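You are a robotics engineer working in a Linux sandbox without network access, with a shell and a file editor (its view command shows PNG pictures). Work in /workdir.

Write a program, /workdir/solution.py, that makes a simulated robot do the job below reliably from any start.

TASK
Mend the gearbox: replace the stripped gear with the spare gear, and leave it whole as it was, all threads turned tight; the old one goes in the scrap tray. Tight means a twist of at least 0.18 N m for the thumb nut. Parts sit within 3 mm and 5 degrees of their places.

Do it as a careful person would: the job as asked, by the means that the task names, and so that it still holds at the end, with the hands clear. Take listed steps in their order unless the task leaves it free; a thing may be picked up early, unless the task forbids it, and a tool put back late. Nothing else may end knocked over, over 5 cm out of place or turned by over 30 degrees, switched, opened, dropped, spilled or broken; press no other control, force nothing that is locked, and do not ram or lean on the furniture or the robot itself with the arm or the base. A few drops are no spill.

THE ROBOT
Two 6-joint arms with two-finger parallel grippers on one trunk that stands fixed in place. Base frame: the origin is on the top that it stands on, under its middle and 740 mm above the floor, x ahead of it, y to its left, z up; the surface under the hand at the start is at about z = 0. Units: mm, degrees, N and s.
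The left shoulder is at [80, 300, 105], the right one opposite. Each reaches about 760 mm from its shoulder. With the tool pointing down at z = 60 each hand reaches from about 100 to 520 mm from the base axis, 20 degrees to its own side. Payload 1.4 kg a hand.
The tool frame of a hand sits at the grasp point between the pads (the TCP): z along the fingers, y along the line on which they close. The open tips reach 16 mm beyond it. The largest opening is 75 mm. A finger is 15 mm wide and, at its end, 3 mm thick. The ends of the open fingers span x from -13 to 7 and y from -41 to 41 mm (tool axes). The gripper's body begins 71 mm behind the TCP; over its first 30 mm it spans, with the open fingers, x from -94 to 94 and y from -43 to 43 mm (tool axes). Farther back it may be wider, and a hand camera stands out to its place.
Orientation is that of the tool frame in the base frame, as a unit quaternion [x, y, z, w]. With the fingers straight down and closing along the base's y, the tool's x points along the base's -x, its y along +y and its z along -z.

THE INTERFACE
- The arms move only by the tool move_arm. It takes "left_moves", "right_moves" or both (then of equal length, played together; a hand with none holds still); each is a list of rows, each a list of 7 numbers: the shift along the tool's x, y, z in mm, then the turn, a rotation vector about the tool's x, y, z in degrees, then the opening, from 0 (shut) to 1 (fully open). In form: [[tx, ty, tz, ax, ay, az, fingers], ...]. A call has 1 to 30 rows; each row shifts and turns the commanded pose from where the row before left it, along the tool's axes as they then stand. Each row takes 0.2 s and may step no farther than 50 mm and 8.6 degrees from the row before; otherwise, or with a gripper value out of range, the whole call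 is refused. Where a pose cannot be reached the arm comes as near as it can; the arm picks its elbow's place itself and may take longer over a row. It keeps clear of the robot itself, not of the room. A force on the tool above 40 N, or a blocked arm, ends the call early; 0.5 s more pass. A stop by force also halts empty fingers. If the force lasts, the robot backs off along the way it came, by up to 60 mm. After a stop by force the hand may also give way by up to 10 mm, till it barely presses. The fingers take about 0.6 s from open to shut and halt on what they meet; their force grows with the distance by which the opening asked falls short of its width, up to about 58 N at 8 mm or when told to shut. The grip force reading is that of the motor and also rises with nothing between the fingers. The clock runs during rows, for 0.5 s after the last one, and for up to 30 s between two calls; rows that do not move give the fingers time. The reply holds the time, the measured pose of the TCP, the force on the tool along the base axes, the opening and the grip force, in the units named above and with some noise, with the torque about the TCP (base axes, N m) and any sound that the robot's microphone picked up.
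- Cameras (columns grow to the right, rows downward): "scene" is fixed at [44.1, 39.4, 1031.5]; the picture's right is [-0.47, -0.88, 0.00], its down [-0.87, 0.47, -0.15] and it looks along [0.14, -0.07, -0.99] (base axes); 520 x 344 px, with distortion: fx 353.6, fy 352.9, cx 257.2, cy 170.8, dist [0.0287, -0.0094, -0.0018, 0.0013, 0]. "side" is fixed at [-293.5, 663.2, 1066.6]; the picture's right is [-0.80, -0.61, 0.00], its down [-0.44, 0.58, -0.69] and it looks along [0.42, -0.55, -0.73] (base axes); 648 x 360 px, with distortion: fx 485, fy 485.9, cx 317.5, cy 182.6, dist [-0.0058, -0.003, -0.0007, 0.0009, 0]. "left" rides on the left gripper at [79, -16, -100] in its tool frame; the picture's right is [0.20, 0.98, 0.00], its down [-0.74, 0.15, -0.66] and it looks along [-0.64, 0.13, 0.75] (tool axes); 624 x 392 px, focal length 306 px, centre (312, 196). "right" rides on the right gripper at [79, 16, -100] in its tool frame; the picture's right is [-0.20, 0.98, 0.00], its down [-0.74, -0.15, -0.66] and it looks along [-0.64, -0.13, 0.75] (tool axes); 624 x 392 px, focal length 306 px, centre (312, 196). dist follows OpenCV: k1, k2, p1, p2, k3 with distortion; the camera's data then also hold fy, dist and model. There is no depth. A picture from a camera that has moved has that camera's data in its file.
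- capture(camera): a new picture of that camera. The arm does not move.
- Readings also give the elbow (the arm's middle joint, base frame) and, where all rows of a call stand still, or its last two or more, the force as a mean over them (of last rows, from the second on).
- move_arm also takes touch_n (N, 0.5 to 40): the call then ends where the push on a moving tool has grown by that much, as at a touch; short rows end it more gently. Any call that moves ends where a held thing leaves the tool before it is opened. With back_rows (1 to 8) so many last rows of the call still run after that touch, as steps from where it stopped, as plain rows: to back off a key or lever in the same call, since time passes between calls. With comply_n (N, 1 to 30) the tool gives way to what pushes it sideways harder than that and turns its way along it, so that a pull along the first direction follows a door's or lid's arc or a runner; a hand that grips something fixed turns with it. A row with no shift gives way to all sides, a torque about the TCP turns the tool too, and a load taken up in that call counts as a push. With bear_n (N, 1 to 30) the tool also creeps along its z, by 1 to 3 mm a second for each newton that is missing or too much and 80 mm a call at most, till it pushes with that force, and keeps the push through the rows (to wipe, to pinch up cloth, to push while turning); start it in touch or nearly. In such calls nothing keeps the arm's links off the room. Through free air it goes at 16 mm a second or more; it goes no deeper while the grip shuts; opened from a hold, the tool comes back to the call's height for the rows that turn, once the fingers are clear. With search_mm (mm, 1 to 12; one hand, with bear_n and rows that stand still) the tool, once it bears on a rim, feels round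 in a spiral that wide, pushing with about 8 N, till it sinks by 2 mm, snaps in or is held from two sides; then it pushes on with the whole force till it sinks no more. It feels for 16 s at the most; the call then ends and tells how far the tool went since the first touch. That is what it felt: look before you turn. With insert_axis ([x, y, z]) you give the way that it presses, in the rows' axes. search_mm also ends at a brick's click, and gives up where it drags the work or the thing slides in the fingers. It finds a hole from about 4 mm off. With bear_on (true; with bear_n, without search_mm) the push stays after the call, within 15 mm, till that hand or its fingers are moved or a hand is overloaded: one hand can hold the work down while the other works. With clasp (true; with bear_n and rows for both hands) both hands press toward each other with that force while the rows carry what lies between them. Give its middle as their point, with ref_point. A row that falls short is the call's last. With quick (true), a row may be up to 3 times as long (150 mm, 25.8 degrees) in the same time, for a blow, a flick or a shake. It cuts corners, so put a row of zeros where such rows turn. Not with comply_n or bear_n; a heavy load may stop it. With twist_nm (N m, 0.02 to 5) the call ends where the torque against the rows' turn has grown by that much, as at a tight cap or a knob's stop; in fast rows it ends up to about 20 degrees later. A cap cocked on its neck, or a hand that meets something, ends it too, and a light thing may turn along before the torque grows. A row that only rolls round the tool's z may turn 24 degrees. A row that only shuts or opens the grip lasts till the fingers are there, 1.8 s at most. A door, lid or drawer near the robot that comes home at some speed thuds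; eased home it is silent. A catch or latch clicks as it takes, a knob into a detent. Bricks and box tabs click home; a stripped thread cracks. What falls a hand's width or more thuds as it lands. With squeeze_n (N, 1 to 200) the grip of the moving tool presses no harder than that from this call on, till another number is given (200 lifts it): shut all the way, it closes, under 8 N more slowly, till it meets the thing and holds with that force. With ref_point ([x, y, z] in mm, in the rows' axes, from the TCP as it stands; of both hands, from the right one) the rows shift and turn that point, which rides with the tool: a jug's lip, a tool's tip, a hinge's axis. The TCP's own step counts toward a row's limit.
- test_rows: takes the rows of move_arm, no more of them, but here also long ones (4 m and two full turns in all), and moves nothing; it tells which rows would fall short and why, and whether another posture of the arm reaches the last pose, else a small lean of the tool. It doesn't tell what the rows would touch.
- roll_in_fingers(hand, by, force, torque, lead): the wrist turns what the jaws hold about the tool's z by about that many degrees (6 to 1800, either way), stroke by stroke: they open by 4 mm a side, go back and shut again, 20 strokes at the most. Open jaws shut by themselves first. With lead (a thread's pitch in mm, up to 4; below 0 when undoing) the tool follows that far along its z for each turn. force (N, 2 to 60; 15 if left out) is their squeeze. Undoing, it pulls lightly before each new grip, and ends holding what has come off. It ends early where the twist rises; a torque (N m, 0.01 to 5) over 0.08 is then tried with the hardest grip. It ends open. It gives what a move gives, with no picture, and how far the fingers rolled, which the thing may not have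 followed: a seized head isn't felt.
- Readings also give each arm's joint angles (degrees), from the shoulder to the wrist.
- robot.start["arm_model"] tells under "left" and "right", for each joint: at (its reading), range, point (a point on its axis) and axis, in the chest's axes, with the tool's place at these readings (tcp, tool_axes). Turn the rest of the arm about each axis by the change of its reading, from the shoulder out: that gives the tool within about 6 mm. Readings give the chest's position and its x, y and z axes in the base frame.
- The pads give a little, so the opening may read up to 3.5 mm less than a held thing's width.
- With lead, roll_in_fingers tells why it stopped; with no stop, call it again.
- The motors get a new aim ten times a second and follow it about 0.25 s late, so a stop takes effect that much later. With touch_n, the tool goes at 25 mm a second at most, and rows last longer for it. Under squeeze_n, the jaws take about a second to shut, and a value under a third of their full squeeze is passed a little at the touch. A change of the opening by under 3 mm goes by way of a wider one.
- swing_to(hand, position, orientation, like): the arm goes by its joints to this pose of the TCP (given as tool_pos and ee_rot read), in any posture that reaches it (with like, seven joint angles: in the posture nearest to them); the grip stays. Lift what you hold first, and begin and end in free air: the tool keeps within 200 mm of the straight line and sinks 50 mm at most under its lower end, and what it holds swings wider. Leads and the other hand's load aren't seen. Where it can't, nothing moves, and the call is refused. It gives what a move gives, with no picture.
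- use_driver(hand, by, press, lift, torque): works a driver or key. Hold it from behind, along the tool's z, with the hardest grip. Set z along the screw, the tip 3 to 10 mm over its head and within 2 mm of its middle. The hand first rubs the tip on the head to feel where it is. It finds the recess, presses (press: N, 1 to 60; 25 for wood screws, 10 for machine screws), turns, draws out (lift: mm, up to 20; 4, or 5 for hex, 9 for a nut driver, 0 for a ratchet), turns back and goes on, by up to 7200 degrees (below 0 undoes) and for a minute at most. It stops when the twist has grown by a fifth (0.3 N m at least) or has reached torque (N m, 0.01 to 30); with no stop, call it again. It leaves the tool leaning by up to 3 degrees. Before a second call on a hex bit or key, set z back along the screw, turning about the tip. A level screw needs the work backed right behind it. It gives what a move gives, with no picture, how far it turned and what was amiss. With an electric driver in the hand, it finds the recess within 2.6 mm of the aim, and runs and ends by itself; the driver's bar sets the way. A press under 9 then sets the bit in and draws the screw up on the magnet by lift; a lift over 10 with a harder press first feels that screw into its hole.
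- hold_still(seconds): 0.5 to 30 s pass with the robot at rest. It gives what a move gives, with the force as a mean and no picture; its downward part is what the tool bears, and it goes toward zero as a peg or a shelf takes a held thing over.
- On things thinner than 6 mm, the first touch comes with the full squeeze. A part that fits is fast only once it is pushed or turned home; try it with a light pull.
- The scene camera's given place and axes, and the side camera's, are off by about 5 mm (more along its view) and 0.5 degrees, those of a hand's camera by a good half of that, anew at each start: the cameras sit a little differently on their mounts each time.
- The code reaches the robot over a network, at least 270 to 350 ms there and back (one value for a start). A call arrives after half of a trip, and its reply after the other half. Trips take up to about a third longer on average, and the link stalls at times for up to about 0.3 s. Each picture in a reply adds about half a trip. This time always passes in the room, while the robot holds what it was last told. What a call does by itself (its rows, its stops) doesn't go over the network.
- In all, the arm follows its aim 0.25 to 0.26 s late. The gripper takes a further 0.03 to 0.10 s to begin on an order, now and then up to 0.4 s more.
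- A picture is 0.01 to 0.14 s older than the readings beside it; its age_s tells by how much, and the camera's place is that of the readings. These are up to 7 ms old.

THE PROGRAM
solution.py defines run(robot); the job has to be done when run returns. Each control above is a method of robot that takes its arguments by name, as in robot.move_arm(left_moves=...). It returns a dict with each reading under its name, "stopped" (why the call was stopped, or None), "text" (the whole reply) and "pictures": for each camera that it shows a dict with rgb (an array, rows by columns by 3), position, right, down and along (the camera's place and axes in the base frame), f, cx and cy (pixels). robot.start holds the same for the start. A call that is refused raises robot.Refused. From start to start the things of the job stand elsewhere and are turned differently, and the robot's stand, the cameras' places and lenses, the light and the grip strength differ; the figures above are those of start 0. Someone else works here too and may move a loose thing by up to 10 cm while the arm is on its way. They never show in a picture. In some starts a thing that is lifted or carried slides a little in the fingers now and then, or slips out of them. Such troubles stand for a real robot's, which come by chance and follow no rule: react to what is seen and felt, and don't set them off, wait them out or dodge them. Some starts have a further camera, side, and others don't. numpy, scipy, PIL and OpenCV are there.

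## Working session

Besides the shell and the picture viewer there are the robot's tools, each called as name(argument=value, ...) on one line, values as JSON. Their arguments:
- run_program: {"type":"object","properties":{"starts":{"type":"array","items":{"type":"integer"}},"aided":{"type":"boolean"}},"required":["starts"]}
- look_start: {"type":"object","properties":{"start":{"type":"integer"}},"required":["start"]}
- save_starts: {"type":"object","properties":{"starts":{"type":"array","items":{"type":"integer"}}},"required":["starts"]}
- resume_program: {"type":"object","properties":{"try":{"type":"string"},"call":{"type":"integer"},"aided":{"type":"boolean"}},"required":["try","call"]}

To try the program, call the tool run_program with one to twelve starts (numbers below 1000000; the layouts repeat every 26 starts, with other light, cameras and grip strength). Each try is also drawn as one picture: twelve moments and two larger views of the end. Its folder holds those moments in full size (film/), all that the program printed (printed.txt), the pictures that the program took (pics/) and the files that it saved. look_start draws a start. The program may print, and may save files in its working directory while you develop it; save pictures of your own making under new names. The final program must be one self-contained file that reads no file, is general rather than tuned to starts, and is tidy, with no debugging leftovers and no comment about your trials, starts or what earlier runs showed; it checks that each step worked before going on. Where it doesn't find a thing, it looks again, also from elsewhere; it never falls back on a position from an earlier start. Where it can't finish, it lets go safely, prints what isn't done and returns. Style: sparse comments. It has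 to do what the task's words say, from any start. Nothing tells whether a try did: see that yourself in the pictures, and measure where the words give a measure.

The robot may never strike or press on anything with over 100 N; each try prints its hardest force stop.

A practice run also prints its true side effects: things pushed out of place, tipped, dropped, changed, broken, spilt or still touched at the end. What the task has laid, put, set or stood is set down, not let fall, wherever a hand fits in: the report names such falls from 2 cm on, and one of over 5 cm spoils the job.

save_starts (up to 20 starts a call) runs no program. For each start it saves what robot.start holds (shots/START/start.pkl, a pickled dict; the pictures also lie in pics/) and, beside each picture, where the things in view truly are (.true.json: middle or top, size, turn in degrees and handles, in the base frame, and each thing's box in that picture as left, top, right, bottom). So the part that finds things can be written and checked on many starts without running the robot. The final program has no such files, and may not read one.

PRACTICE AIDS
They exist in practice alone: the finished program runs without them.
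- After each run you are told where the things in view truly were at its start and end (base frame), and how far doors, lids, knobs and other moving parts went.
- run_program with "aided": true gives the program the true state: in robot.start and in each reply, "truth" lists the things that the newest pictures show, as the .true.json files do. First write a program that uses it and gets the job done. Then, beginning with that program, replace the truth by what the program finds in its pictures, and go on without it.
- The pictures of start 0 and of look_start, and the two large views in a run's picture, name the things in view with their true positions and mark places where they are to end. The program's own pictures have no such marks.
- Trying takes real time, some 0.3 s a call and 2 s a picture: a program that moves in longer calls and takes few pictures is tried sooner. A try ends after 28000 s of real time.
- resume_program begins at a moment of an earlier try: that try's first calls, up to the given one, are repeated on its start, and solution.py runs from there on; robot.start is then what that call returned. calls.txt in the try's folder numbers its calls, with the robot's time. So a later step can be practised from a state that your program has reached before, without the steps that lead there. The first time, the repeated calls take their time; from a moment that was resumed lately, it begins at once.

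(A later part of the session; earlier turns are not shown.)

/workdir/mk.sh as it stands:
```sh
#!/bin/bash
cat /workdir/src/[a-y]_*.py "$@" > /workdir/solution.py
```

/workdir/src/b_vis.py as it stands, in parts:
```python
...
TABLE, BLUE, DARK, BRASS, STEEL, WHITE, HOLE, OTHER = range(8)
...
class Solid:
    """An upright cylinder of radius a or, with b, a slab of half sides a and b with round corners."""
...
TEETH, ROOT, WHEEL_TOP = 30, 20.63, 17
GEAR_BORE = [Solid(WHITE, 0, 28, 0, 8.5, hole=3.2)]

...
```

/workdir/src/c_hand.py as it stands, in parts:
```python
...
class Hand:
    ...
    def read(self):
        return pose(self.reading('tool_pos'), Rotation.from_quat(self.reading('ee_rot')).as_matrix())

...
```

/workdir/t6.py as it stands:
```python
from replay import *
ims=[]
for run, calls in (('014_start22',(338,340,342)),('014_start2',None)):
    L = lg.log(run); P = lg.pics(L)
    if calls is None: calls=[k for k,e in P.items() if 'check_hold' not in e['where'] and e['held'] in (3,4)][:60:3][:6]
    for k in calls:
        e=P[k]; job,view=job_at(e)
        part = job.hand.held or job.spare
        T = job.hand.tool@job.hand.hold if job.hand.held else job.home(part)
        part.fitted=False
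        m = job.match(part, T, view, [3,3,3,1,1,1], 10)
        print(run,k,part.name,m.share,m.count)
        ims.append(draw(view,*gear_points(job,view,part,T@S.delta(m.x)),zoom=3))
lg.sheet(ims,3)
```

View /workdir/v/a.png

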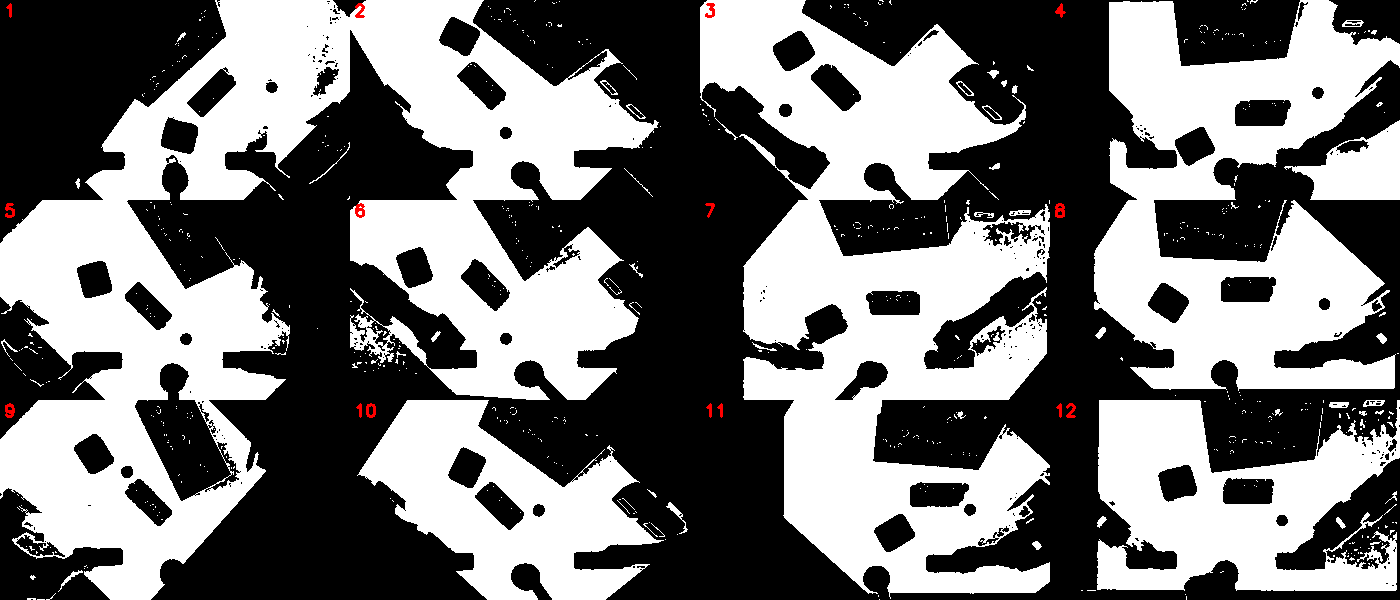

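```bash
cd /workdir && sed -i "s/if 'check_hold' not in e\['where'\] and e\['held'\] in (3,4)\]\[:60:3\]\[:6\]/if e.get('held') in (3,4)][:60:2][:6]/" t6.py && python3 t6.py
```

```text
014_start22 338 spare gear 0.4838709677419355 30
014_start22 340 spare gear 0.46875 30
014_start22 342 spare gear 0.5409836065573771 33
014_start2 188 stripped gear 0.627906976744186 27
014_start2 192 stripped gear 0.8387096774193549 26
014_start2 218 spare gear 1.0 31
014_start2 223 spare gear 0.6888888888888889 31
```

View /workdir/v/a.png

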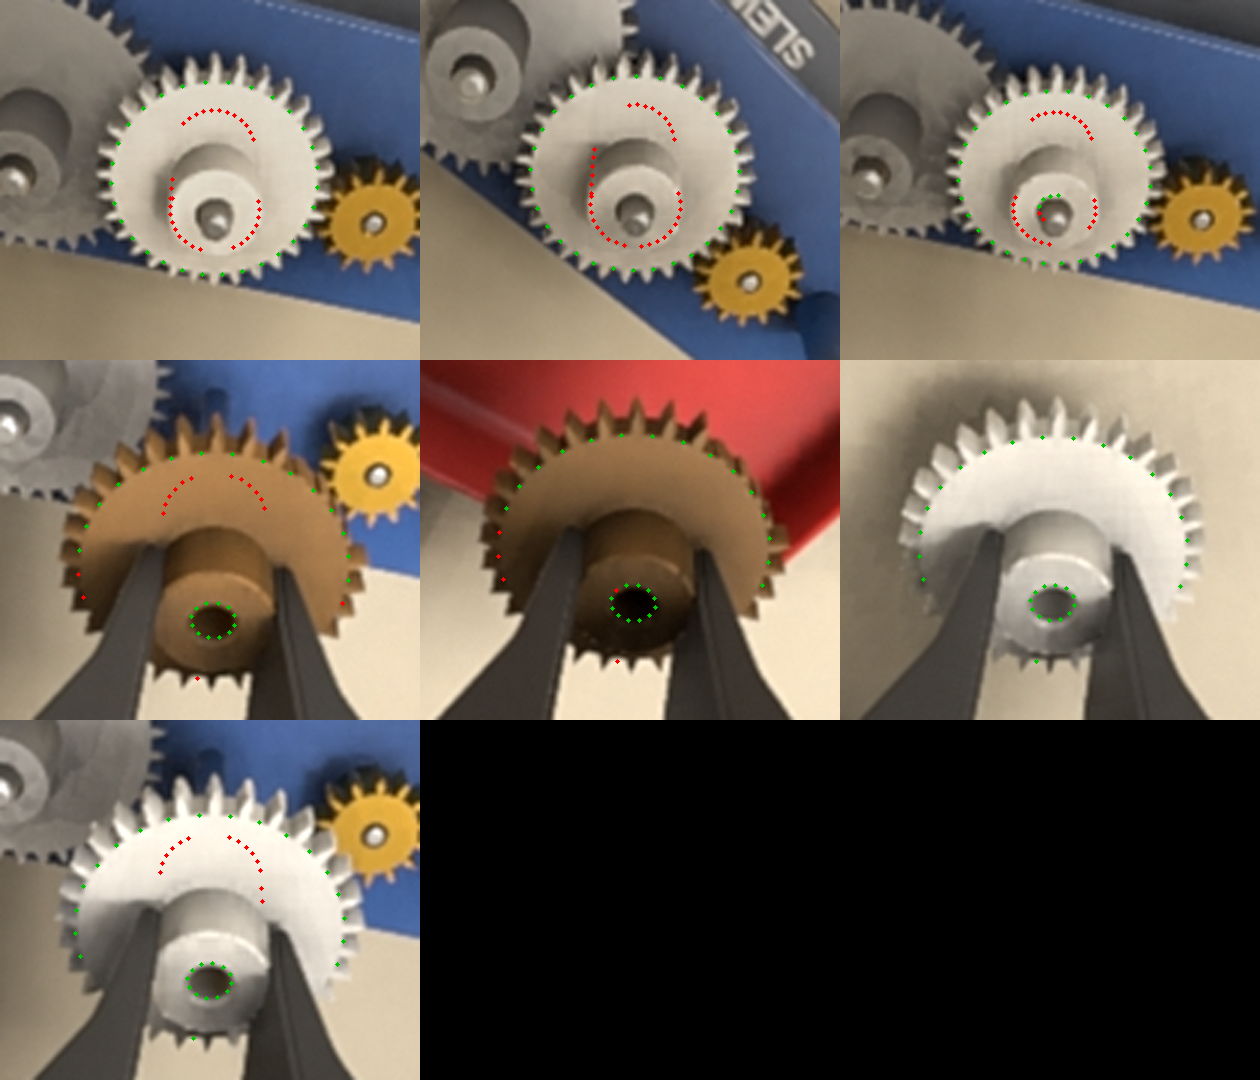

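```bash
cd /workdir && python3 - <<'E'
import re
s=open('src/b_vis.py').read()
s=s.replace("GEAR_BORE = [Solid(WHITE, 0, 28, 0, 8.5, hole=3.2)]","GEAR_BORE = [Solid(WHITE, WHEEL_TOP, 28, 0, 8.5, hole=3.2), Solid(WHITE, 9, WHEEL_TOP, 0, 26, edges=False)]")
open('src/b_vis.py','w').write(s)
E
./mk.sh src/z_dev.py && python3 t6.py; sed -n 1,400p runs/014_start2/trace.txt | cut -c1-170 | sed -n '1,175p'
```

```text
014_start22 338 spare gear 1.0 30
014_start22 340 spare gear 1.0 30
014_start22 342 spare gear 0.9428571428571428 33
014_start2 188 stripped gear 0.8709677419354839 27
014_start2 192 stripped gear 0.8387096774193549 26
014_start2 218 spare gear 1.0 31
014_start2 223 spare gear 1.0 31
[8 21s] check_camera [  80.19  -15.07 -101.74] [-0.23 -0.08  5.16]
[10 25s] sight 0.91 321 [-1.   13.1  -1.82 -0.05  3.02  0.48]
[12 30s] sight 0.90 295 [ 3.22 -3.44  2.17  0.11  0.28  0.07]
[14 38s] sight 0.70 200 [ 1.43 -0.5  -0.68  0.24  0.44  0.23]
[16 38s] survey [353.19 172.08] -135.1 [168.  80.] [546.25 263.03] [ 0.6  -0.41  1.98  1.3   0.04 -0.03 18.33  8.92  5.19 -0.39  0.42 -0.33  0.15  0.24 -0.03]
[16 38s] == remove thumb nut
[19 48s] sight 0.93 339 [-0.4  -0.39  0.71  0.11 -0.14  0.07]
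[21 51s] settle 0.36 [-0.    0.01 -0.02 -0.    0.09  0.05]
[22 53s] close_on thumb nut 23.7 42.2 [ 1.34  0.6  17.43]
[23 57s] stroke [-2.6  -0.73  0.3 ] [-2.4, -0.8, -6.7] -0.05 23.7
[27 64s] settle 0.87 [ 0.1  -0.07  0.05 -0.08  0.1   0.01]
[28 66s] close_on thumb nut 24.0 41.6 [ 1.87  0.62 16.81]
[29 69s] stroke [-2.76 -1.78  0.73] [-1.8, -1.4, -6.9] -0.02 24.0
[32 75s] settle 0.72 [ 0.12 -0.09  0.04 -0.08  0.11 -0.03]
[33 77s] close_on thumb nut 24.5 41.7 [ 1.64  0.28 16.86]
[34 81s] stroke [-2.17 -2.5   0.58] [-2.7, -0.7, -7.0] -0.06 24.5
[37 87s] settle 0.46 [ 0.11 -0.08  0.05 -0.1   0.06 -0.08]
[38 88s] close_on thumb nut 23.9 42.1 [ 1.01  0.31 17.66]
[39 92s] stroke [-2.28 -1.99  0.51] [-2.2, -1.1, -7.3] -0.07 23.9
[42 98s] settle 0.49 [ 0.1  -0.15  0.09 -0.14  0.02 -0.08]
[43 99s] close_on thumb nut 24.1 42.2 [ 1.14  0.39 16.74]
[44 103s] stroke [-2.27 -1.78  1.07] [2.3, -0.8, -4.8] -0.05 24.1
[47 109s] settle 0.50 [ 0.1  -0.18  0.12 -0.16 -0.01 -0.11]
[48 111s] close_on thumb nut 24.3 41.6 [ 1.34  0.23 17.25]
[49 115s] stroke [-1.83 -2.11  0.79] [0.3, -0.2, -6.8] -0.05 24.3
[52 121s] settle 0.58 [ 0.1  -0.21  0.14 -0.16 -0.06 -0.18]
[53 122s] close_on thumb nut 24.2 42.3 [ 1.02  0.53 17.21]
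[54 126s] stroke [-1.75 -1.59  0.95] [0.1, -0.1, -5.2] -0.04 24.2
[57 132s] settle 0.71 [ 0.12 -0.24  0.19 -0.24 -0.03 -0.21]
[58 134s] close_on thumb nut 23.8 42.4 [ 1.41  0.29 17.09]
[59 138s] stroke [-2.1  -1.5   0.89] [-2.7, -0.6, -7.3] -0.03 23.6
[62 144s] settle 0.79 [ 0.09 -0.33  0.31 -0.35 -0.05 -0.18]
[63 145s] close_on thumb nut 24.4 42.6 [ 1.58  0.5  16.68]
[64 149s] stroke [-2.11 -1.81  0.91] [0.5, 0.4, -5.3] -0.02 24.4
[67 155s] settle 0.63 [ 0.1  -0.32  0.31 -0.38 -0.06 -0.21]
[68 157s] close_on thumb nut 24.1 41.9 [ 1.62  0.18 17.87]
[69 161s] stroke [-1.89 -1.19  7.81] [-0.7, 0.0, -1.6] -0.01 24.1
[70 162s] == park
[70 162s] free_spot [252 300] 119.19384
[72 167s] measure thumb nut True 0.88 35 [ 1.37  0.56 -0.84 -0.21  0.42  0.  ] [253.77 300.29  32.48] tilt 0.4 ([251.0, 292.0, 40.0], 156.0, 1)
[80 180s] lower -0.1 [1.4, 0.1, 3.7] [252.77 299.59  18.6 ] 1
[83 182s] measure thumb nut True 0.90 61 [-0.31 -0.78 -1.32 -0.01  0.01  0.  ] [254.31 300.78  -1.32] tilt 0.0 ([252.0, 292.0, 7.0], 156.0, 0)
[83 182s] == remove thumb nut
[85 189s] sight 0.91 162 [ 0.29  0.36 -0.36  0.16  0.17 -0.11]
[86 192s] settle 0.40 [ 0.13 -0.17  0.26 -0.38 -0.01 -0.22]
[87 193s] close_on thumb nut 23.6 42.1 [ 1.9   1.14 17.3 ]
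[88 197s] stroke [-3.32  1.02  0.62] [-5.8, 3.8, -11.1] -0.1 23.8
[91 203s] settle 1.11 [ 0.11 -0.21  0.33 -0.38 -0.04 -0.27]
[92 204s] close_on thumb nut 24.0 43.2 [ 1.63  1.12 17.3 ]
[93 208s] stroke [-2.49  1.39  0.58] [-1.4, 0.7, -7.4] 0.0 23.9
[96 214s] settle 1.05 [ 0.18 -0.23  0.32 -0.4  -0.01 -0.16]
[97 216s] close_on thumb nut 24.2 41.7 [ 1.66  1.05 16.74]
[98 220s] stroke [-2.36  1.66  0.46] [-2.4, 0.2, -7.5] -0.02 24.2
[101 226s] settle 0.74 [ 0.21 -0.23  0.29 -0.35 -0.01 -0.11]
[102 227s] close_on thumb nut 24.0 42.6 [ 2.02  1.11 16.78]
[103 231s] stroke [-2.31  1.65  0.78] [0.7, 0.1, -6.2] -0.04 24.0
[107 239s] settle 0.69 [ 0.13 -0.16  0.13 -0.22 -0.07 -0.11]
[108 240s] close_on thumb nut 23.6 41.3 [ 0.74  1.34 18.23]
[109 244s] stroke [-2.31  3.29  0.68] [-5.2, 2.3, -9.6] -0.01 23.6
[113 251s] settle 0.73 [ 0.04 -0.21  0.09 -0.1  -0.09 -0.2 ]
[114 253s] close_on thumb nut 24.2 43.2 [ 1.77  1.48 16.6 ]
[115 257s] stroke [-3.24  2.05  0.65] [-0.3, 0.0, -8.3] -0.05 24.2
[118 263s] settle 1.03 [-0.   -0.2   0.12 -0.19 -0.15 -0.28]
[119 264s] close_on thumb nut 24.2 45.7 [ 1.52  1.16 17.87]
[120 268s] stroke [-2.65  1.89  0.77] [-1.7, -0.3, -6.2] -0.06 24.2
[124 275s] settle 0.99 [ 0.07 -0.16  0.13 -0.16 -0.05 -0.15]
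[125 277s] close_on thumb nut 23.5 42.0 [ 1.31  1.22 17.3 ]
[126 281s] stroke [-2.16  2.69  0.86] [-1.2, 0.2, -9.0] -0.02 23.5
[129 287s] settle 0.46 [ 0.07 -0.19  0.16 -0.19 -0.07 -0.22]
[130 288s] close_on thumb nut 24.1 45.1 [ 1.73  0.97 17.25]
[131 292s] stroke [-2.41  1.32  0.53] [0.6, 0.4, -5.7] -0.08 24.1
[134 298s] settle 0.32 [ 0.1  -0.16  0.16 -0.19 -0.01 -0.15]
[135 300s] close_on thumb nut 24.3 42.5 [ 1.98  1.19 17.58]
[136 304s] stroke [-1.07  1.07  9.25] [0.4, 0.7, -0.5] -0.02 24.3
[137 305s] == park
[137 305s] free_spot [316 364] 121.13178
[139 310s] measure thumb nut True 0.85 35 [ 0.35 -0.57 -0.66  0.09  0.2   0.  ] [318.01 363.56  34.59] tilt 0.4 ([314.0, 356.0, 42.0], -163.0, 1)
[147 323s] lower -0.2 [1.4, 0.6, 2.7] [318.27 364.36  18.06] 1
[150 325s] measure thumb nut True 0.88 64 [ 0.5  -0.34 -1.02  0.01 -0.01  0.  ] [317.42 364.6   -1.22] tilt 0.4 ([314.0, 358.0, 7.0], -163.0, 0)
[150 325s] == remove bearing plate
[152 330s] sight 0.95 290 [ 0.46  0.33  0.1  -0.07  0.26 -0.11]
[153 332s] settle 1.07 [ 0.1  -0.08  0.13 -0.17  0.04 -0.2 ]
[155 335s] settle 0.48 [ 0.14 -0.03  0.23 -0.26  0.14 -0.19]
[156 335s] sight 0.91 290 [-0.9   0.28  0.93 -0.02  0.08  0.07]
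[159 339s] settle 0.58 [ 0.13  0.09  0.06 -0.02  0.16 -0.11]
[160 340s] close_on bearing plate 17.0 43.0 [ 1.29  0.44 19.34]
[162 343s] sight 0.95 117 [ 0.   -0.13 -0.53  0.02 -0.01  0.01]
[162 343s] measure bearing plate True 0.95 155 [ 0.04 -0.52 -0.56 -0.21  0.13  0.09] [361.85 179.38 102.68] tilt 0.4 ([350.0, 164.0, 108.0], -135.0, 0)
[162 343s] == park
[162 343s] free_spot [196 -12] 140.38765
[164 348s] measure bearing plate True 0.94 197 [ 0.04  0.11 -0.22  0.19 -0.13 -0.11] [194.29 -11.45  34.14] tilt 0.2 ([182.0, -24.0, 35.0], -158.0, 1)
[171 358s] lower 5.7 [-0.8, 1.4, 0.6] [195.96 -14.28  25.8 ] 1
[174 361s] measure bearing plate True 0.96 221 [ 3.17 -0.21  0.04  0.02 -0.19  0.21] [192.65 -13.77   5.71] tilt 0.6 ([180.0, -27.0, 7.0], -158.0, 0)
[174 361s] == scrap stripped gear
[176 365s] sight 0.93 161 [-0.38 -1.1  -0.11  0.01  0.13  0.18]
[178 368s] settle 1.14 [ 0.09  0.04 -0.    0.01  0.06  0.  ]
[181 372s] settle 0.70 [ 0.05  0.11 -0.06 -0.01  0.05  0.01]
[182 372s] sight 0.91 155 [-0.62  0.75  0.02 -0.08 -0.11  0.04]
[185 376s] settle 0.53 [-0.02  0.05 -0.02  0.    0.07 -0.02]
[186 377s] close_on stripped gear 17.0 45.3 [ 1.91  0.28 33.1 ]
[188 382s] sight 0.95 146 [ 0.2  -0.17 -0.09  0.01 -0.1  -0.16]
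[188 382s] measure stripped gear True 0.63 27 [-0.04 -0.42  0.79 -0.02 -0.06 -0.  ] [359.95 180.32 102.39] tilt 0.3 ([356.0, 173.0, 116.0], -134.0, 0)
[188 382s] == find scrap tray
[190 386s] measure scrap tray True 0.99 74 [-0.67 -1.17  1.65  0.04  0.07 -0.08] [546.98 261.9    1.65] tilt 0.1 ([540.0, 256.0, 14.0], -117.0, 0)
[192 388s] measure scrap tray True 0.80 71 [-0.21 -3.11  1.31  0.02  0.03  0.11] [549.65 260.3    2.96] tilt 0.1 ([540.0, 256.0, 14.0], -117.0, 0)
[194 390s] measure scrap tray False 0.28 26 [ 8.45 -1.61  4.62 -0.01 -0.02  1.2 ] [549.65 260.3    2.96] tilt 0.1 ([540.0, 256.0, 14.0], -117.0, 0)
[198 397s] lower 7.8 [-6.5, 1.4, -0.6] [548.5  260.34  40.19] 5
[201 400s] == install spare gear
[201 400s] == find spare gear
[201 400s] roomiest [168.  80.] 0
[203 406s] measure spare gear True 1.00 42 [-0.25 -1.48  1.98  0.   -0.01 -0.  ] [168.25  81.48   1.98] tilt 0.0 ([163.0, 73.0, 14.0], 96.0, 0)
[203 406s] roomiest [168.25  81.48] 0
[205 409s] measure spare gear True 1.00 42 [-0.27 -0.95  0.48  0.01 -0.03 -0.  ] [168.53  82.43   2.47] tilt 0.0 ([163.0, 73.0, 14.0], 96.0, 0)
[208 413s] settle 0.99 [-0.02  0.01  0.02 -0.02  0.04 -0.02]
[209 413s] measure spare gear True 0.95 36 [ 0.51 -0.62  0.16 -0.   -0.03  0.  ] [168.02  83.04   2.63] tilt 0.1 ([163.0, 73.0, 14.0], 96.0, 0)
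[211 416s] settle 0.66 [-0.08  0.06  0.09 -0.12 -0.03 -0.02]
[212 416s] measure spare gear True 0.90 27 [ 0.93  0.49  0.46 -0.01 -0.01  0.  ] [167.09  82.55   3.09] tilt 0.1 ([163.0, 73.0, 14.0], 96.0, 0)
[215 420s] settle 0.55 [-0.02  0.07  0.03 -0.11  0.03  0.  ]
[216 422s] close_on spare gear 16.5 45.2 [ 2.04  0.38 33.18]
[218 424s] measure spare gear True 1.00 31 [ 0.09  0.03 -0.1  -0.18 -0.22 -0.  ] [166.38  83.8   25.62] tilt 0.6 ([163.0, 74.0, 37.0], 96.0, 1)
[220 428s] sight 0.96 146 [ 0.23 -0.4  -0.01  0.02 -0.06 -0.04]
[220 428s] measure spare gear True 0.72 31 [ 0.13 -0.08  0.04 -0.08 -0.22 -0.  ] [359.26 180.24 108.87] tilt 0.2 ([355.0, 173.0, 122.0], 116.0, 1)
[222 431s] settle 0.48 [-0.02  0.06  0.1  -0.2  -0.01  0.05]
[223 431s] sight 0.96 145 [ 0.34 -0.35 -0.31 -0.07  0.11  0.1 ]
[223 431s] measure spare gear True 0.69 31 [ 0.13 -0.05  0.08 -0.04 -0.24 -0.  ] [360.45 179.99 100.43] tilt 0.4 ([357.0, 172.0, 113.0], 117.0, 1)
[225 434s] settle 0.85 [ 0.04 -0.01  0.03 -0.14  0.05  0.09]
[226 434s] sight 0.95 145 [ 0.03  0.41  0.21 -0.05  0.08  0.02]
[226 434s] measure spare gear True 0.66 31 [ 0.02 -0.08 -0.01 -0.15 -0.11  0.  ] [360.93 180.    93.61] tilt 0.3 ([357.0, 172.0, 106.0], 117.0, 1)
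[234 445s] thread_on 82.1 [-0.7, 1.0, 0.9]
[240 453s] push False -22 60.1 [2.3, -0.9, 4.4]
[242 456s] push False -17 59.6 [1.5, -0.8, 5.0]
[244 458s] push False -12 58.9 [1.6, -2.0, 2.9]
[246 461s] push False -7 57.2 [-0.1, 0.2, 3.4]
[248 465s] push True -14 52.9 [2.4, -1.5, 5.5]
[253 471s] sight 0.94 167 [ 0.2   0.59  0.13  0.05  0.07 -0.17]
[253 471s] measure spare gear False 0.48 30 [-0.01 -0.18  0.62  0.34  0.05 -0.  ] [360.8  179.67  52.  ] tilt 0.0 ([356.0, 172.0, 66.0], 127.0, 0)
[255 474s] sight 0.92 165 [ 0.47 -1.21  0.5  -0.03  0.04  0.3 ]
[255 474s] measure spare gear False 0.49 30 [ 0.23 -0.02  0.5   0.21  0.38 -0.  ] [360.8  179.67  52.  ] tilt 0.0 ([356.0, 172.0, 66.0], 127.0, 0)
[255 474s] the spare gear is not down on its seat; trying again
[255 474s] == recover spare gear
[259 480s] sight 0.96 162 [ 0.43  1.65 -0.53  0.07  0.02 -0.34]
[259 480s] measure spare gear False 0.48 30 [ 0.   -0.18  0.65  0.37  0.07 -0.  ] [360.8  179.67  52.  ] tilt 0.0 ([356.0, 172.0, 66.0], 127.0, 0)
[261 484s] sight 0.89 150 [ 0.08 -1.98 -0.2   0.01 -0.14  0.41]
[261 484s] measure spare gear False 0.49 30 [ 0.15 -0.07  0.55  0.25  0.26 -0.  ] [360.8  179.67  52.  ] tilt 0.0 ([356.0, 172.0, 66.0], 127.0, 0)
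[261 484s] == install spare gear
[261 484s] == find spare gear
[261 484s] roomiest [359.4  179.54] -20
[263 487s] measure spare gear False 0.53 33 [ 0.4   1.19  0.25 -0.01 -0.01 -0.  ] [359.4  179.54  52.96] tilt 0.2 ([356.0, 172.0, 66.0], 127.0, 0)
[270 503s] roomiest [207.32 384.9 ] 0
[272 508s] measure spare gear False 0.00 0 [0. 0. 0. 0. 0. 0.] [359.4  179.54  52.96] tilt 0.2 ([356.0, 172.0, 66.0], 127.0, 0)
[272 508s] roomiest [319.91 449.9 ] 0
[274 511s] measure spare gear False 0.00 0 [0. 0. 0. 0. 0. 0.] [359.4  179.54  52.96] tilt 0.2 ([356.0, 172.0, 66.0], 127.0, 0)
[274 511s] roomiest [230.1 299.9] 0
[276 515s] measure spare gear False 0.00 0 [0. 0. 0. 0. 0. 0.] [359.4  179.54  52.96] tilt 0.2 ([356.0, 172.0, 66.0], 127.0, 0)
[276 515s] roomiest [360.1 299.9] 20
[278 518s] measure spare gear False 0.42 17 [-1.15 -0.77 -1.36 -0.02 -0.   -0.  ] [359.4  179.54  52.96] tilt 0.2 ([356.0, 172.0, 66.0], 127.0, 0)
[278 518s] roomiest [207.32 214.9 ] 60
[280 522s] measure spare gear False 0.00 0 [ 1.65 -2.13 -0.78 -0.    0.   -0.  ] [359.4  179.54  52.96] tilt 0.2 ([356.0, 172.0, 66.0], 127.0, 0)
[280 522s] roomiest [145.1  152.68] -40
[282 528s] measure spare gear False 0.00 0 [0. 0. 0. 0. 0. 0.] [359.4  179.54  52.96] tilt 0.2 ([356.0, 172.0, 66.0], 127.0, 0)
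[282 528s] roomiest [210.1   40.09] 0
[284 532s] measure spare gear False 0.60 9 [-1.15 -1.79  0.13 -0.   -0.    0.  ] [359.4  179.54  52.96] tilt 0.2 ([356.0, 172.0, 66.0], 127.0, 0)
[284 532s] the spare gear was not found; trying again
[284 532s] == recover spare gear
[288 538s] sight 0.94 164 [ 0.12  0.46 -0.37 -0.06  0.08 -0.04]
[288 538s] measure spare gear False 0.48 30 [ 0.01 -0.17  0.55  0.35  0.06 -0.  ] [360.8  179.67  52.  ] tilt 0.0 ([356.0, 172.0, 66.0], 127.0, 0)
[290 542s] sight 0.89 153 [ 0.34 -0.66  0.92 -0.02  0.05  0.04]
[290 542s] measure spare gear False 0.48 30 [ 0.26  0.07  0.5   0.14  0.44 -0.  ] [360.8  179.67  52.  ] tilt 0.0 ([356.0, 172.0, 66.0], 127.0, 0)
[290 542s] == install spare gear
[290 542s] == find spare gear
[290 542s] roomiest [359.4  179.54] -20
[292 544s] measure spare gear False 0.55 33 [ 0.61  0.96 -0.38 -0.02 -0.01  0.  ] [359.4  179.54  52.96] tilt 0.2 ([356.0, 172.0, 66.0], 127.0, 0)
[299 560s] roomiest [207.32 384.9 ] 0
[301 565s] measure spare gear False 0.00 0 [0. 0. 0. 0. 0. 0.] [359.4  179.54  52.96] tilt 0.2 ([356.0, 172.0, 66.0], 127.0, 0)
[301 565s] roomiest [319.91 449.9 ] 0
```

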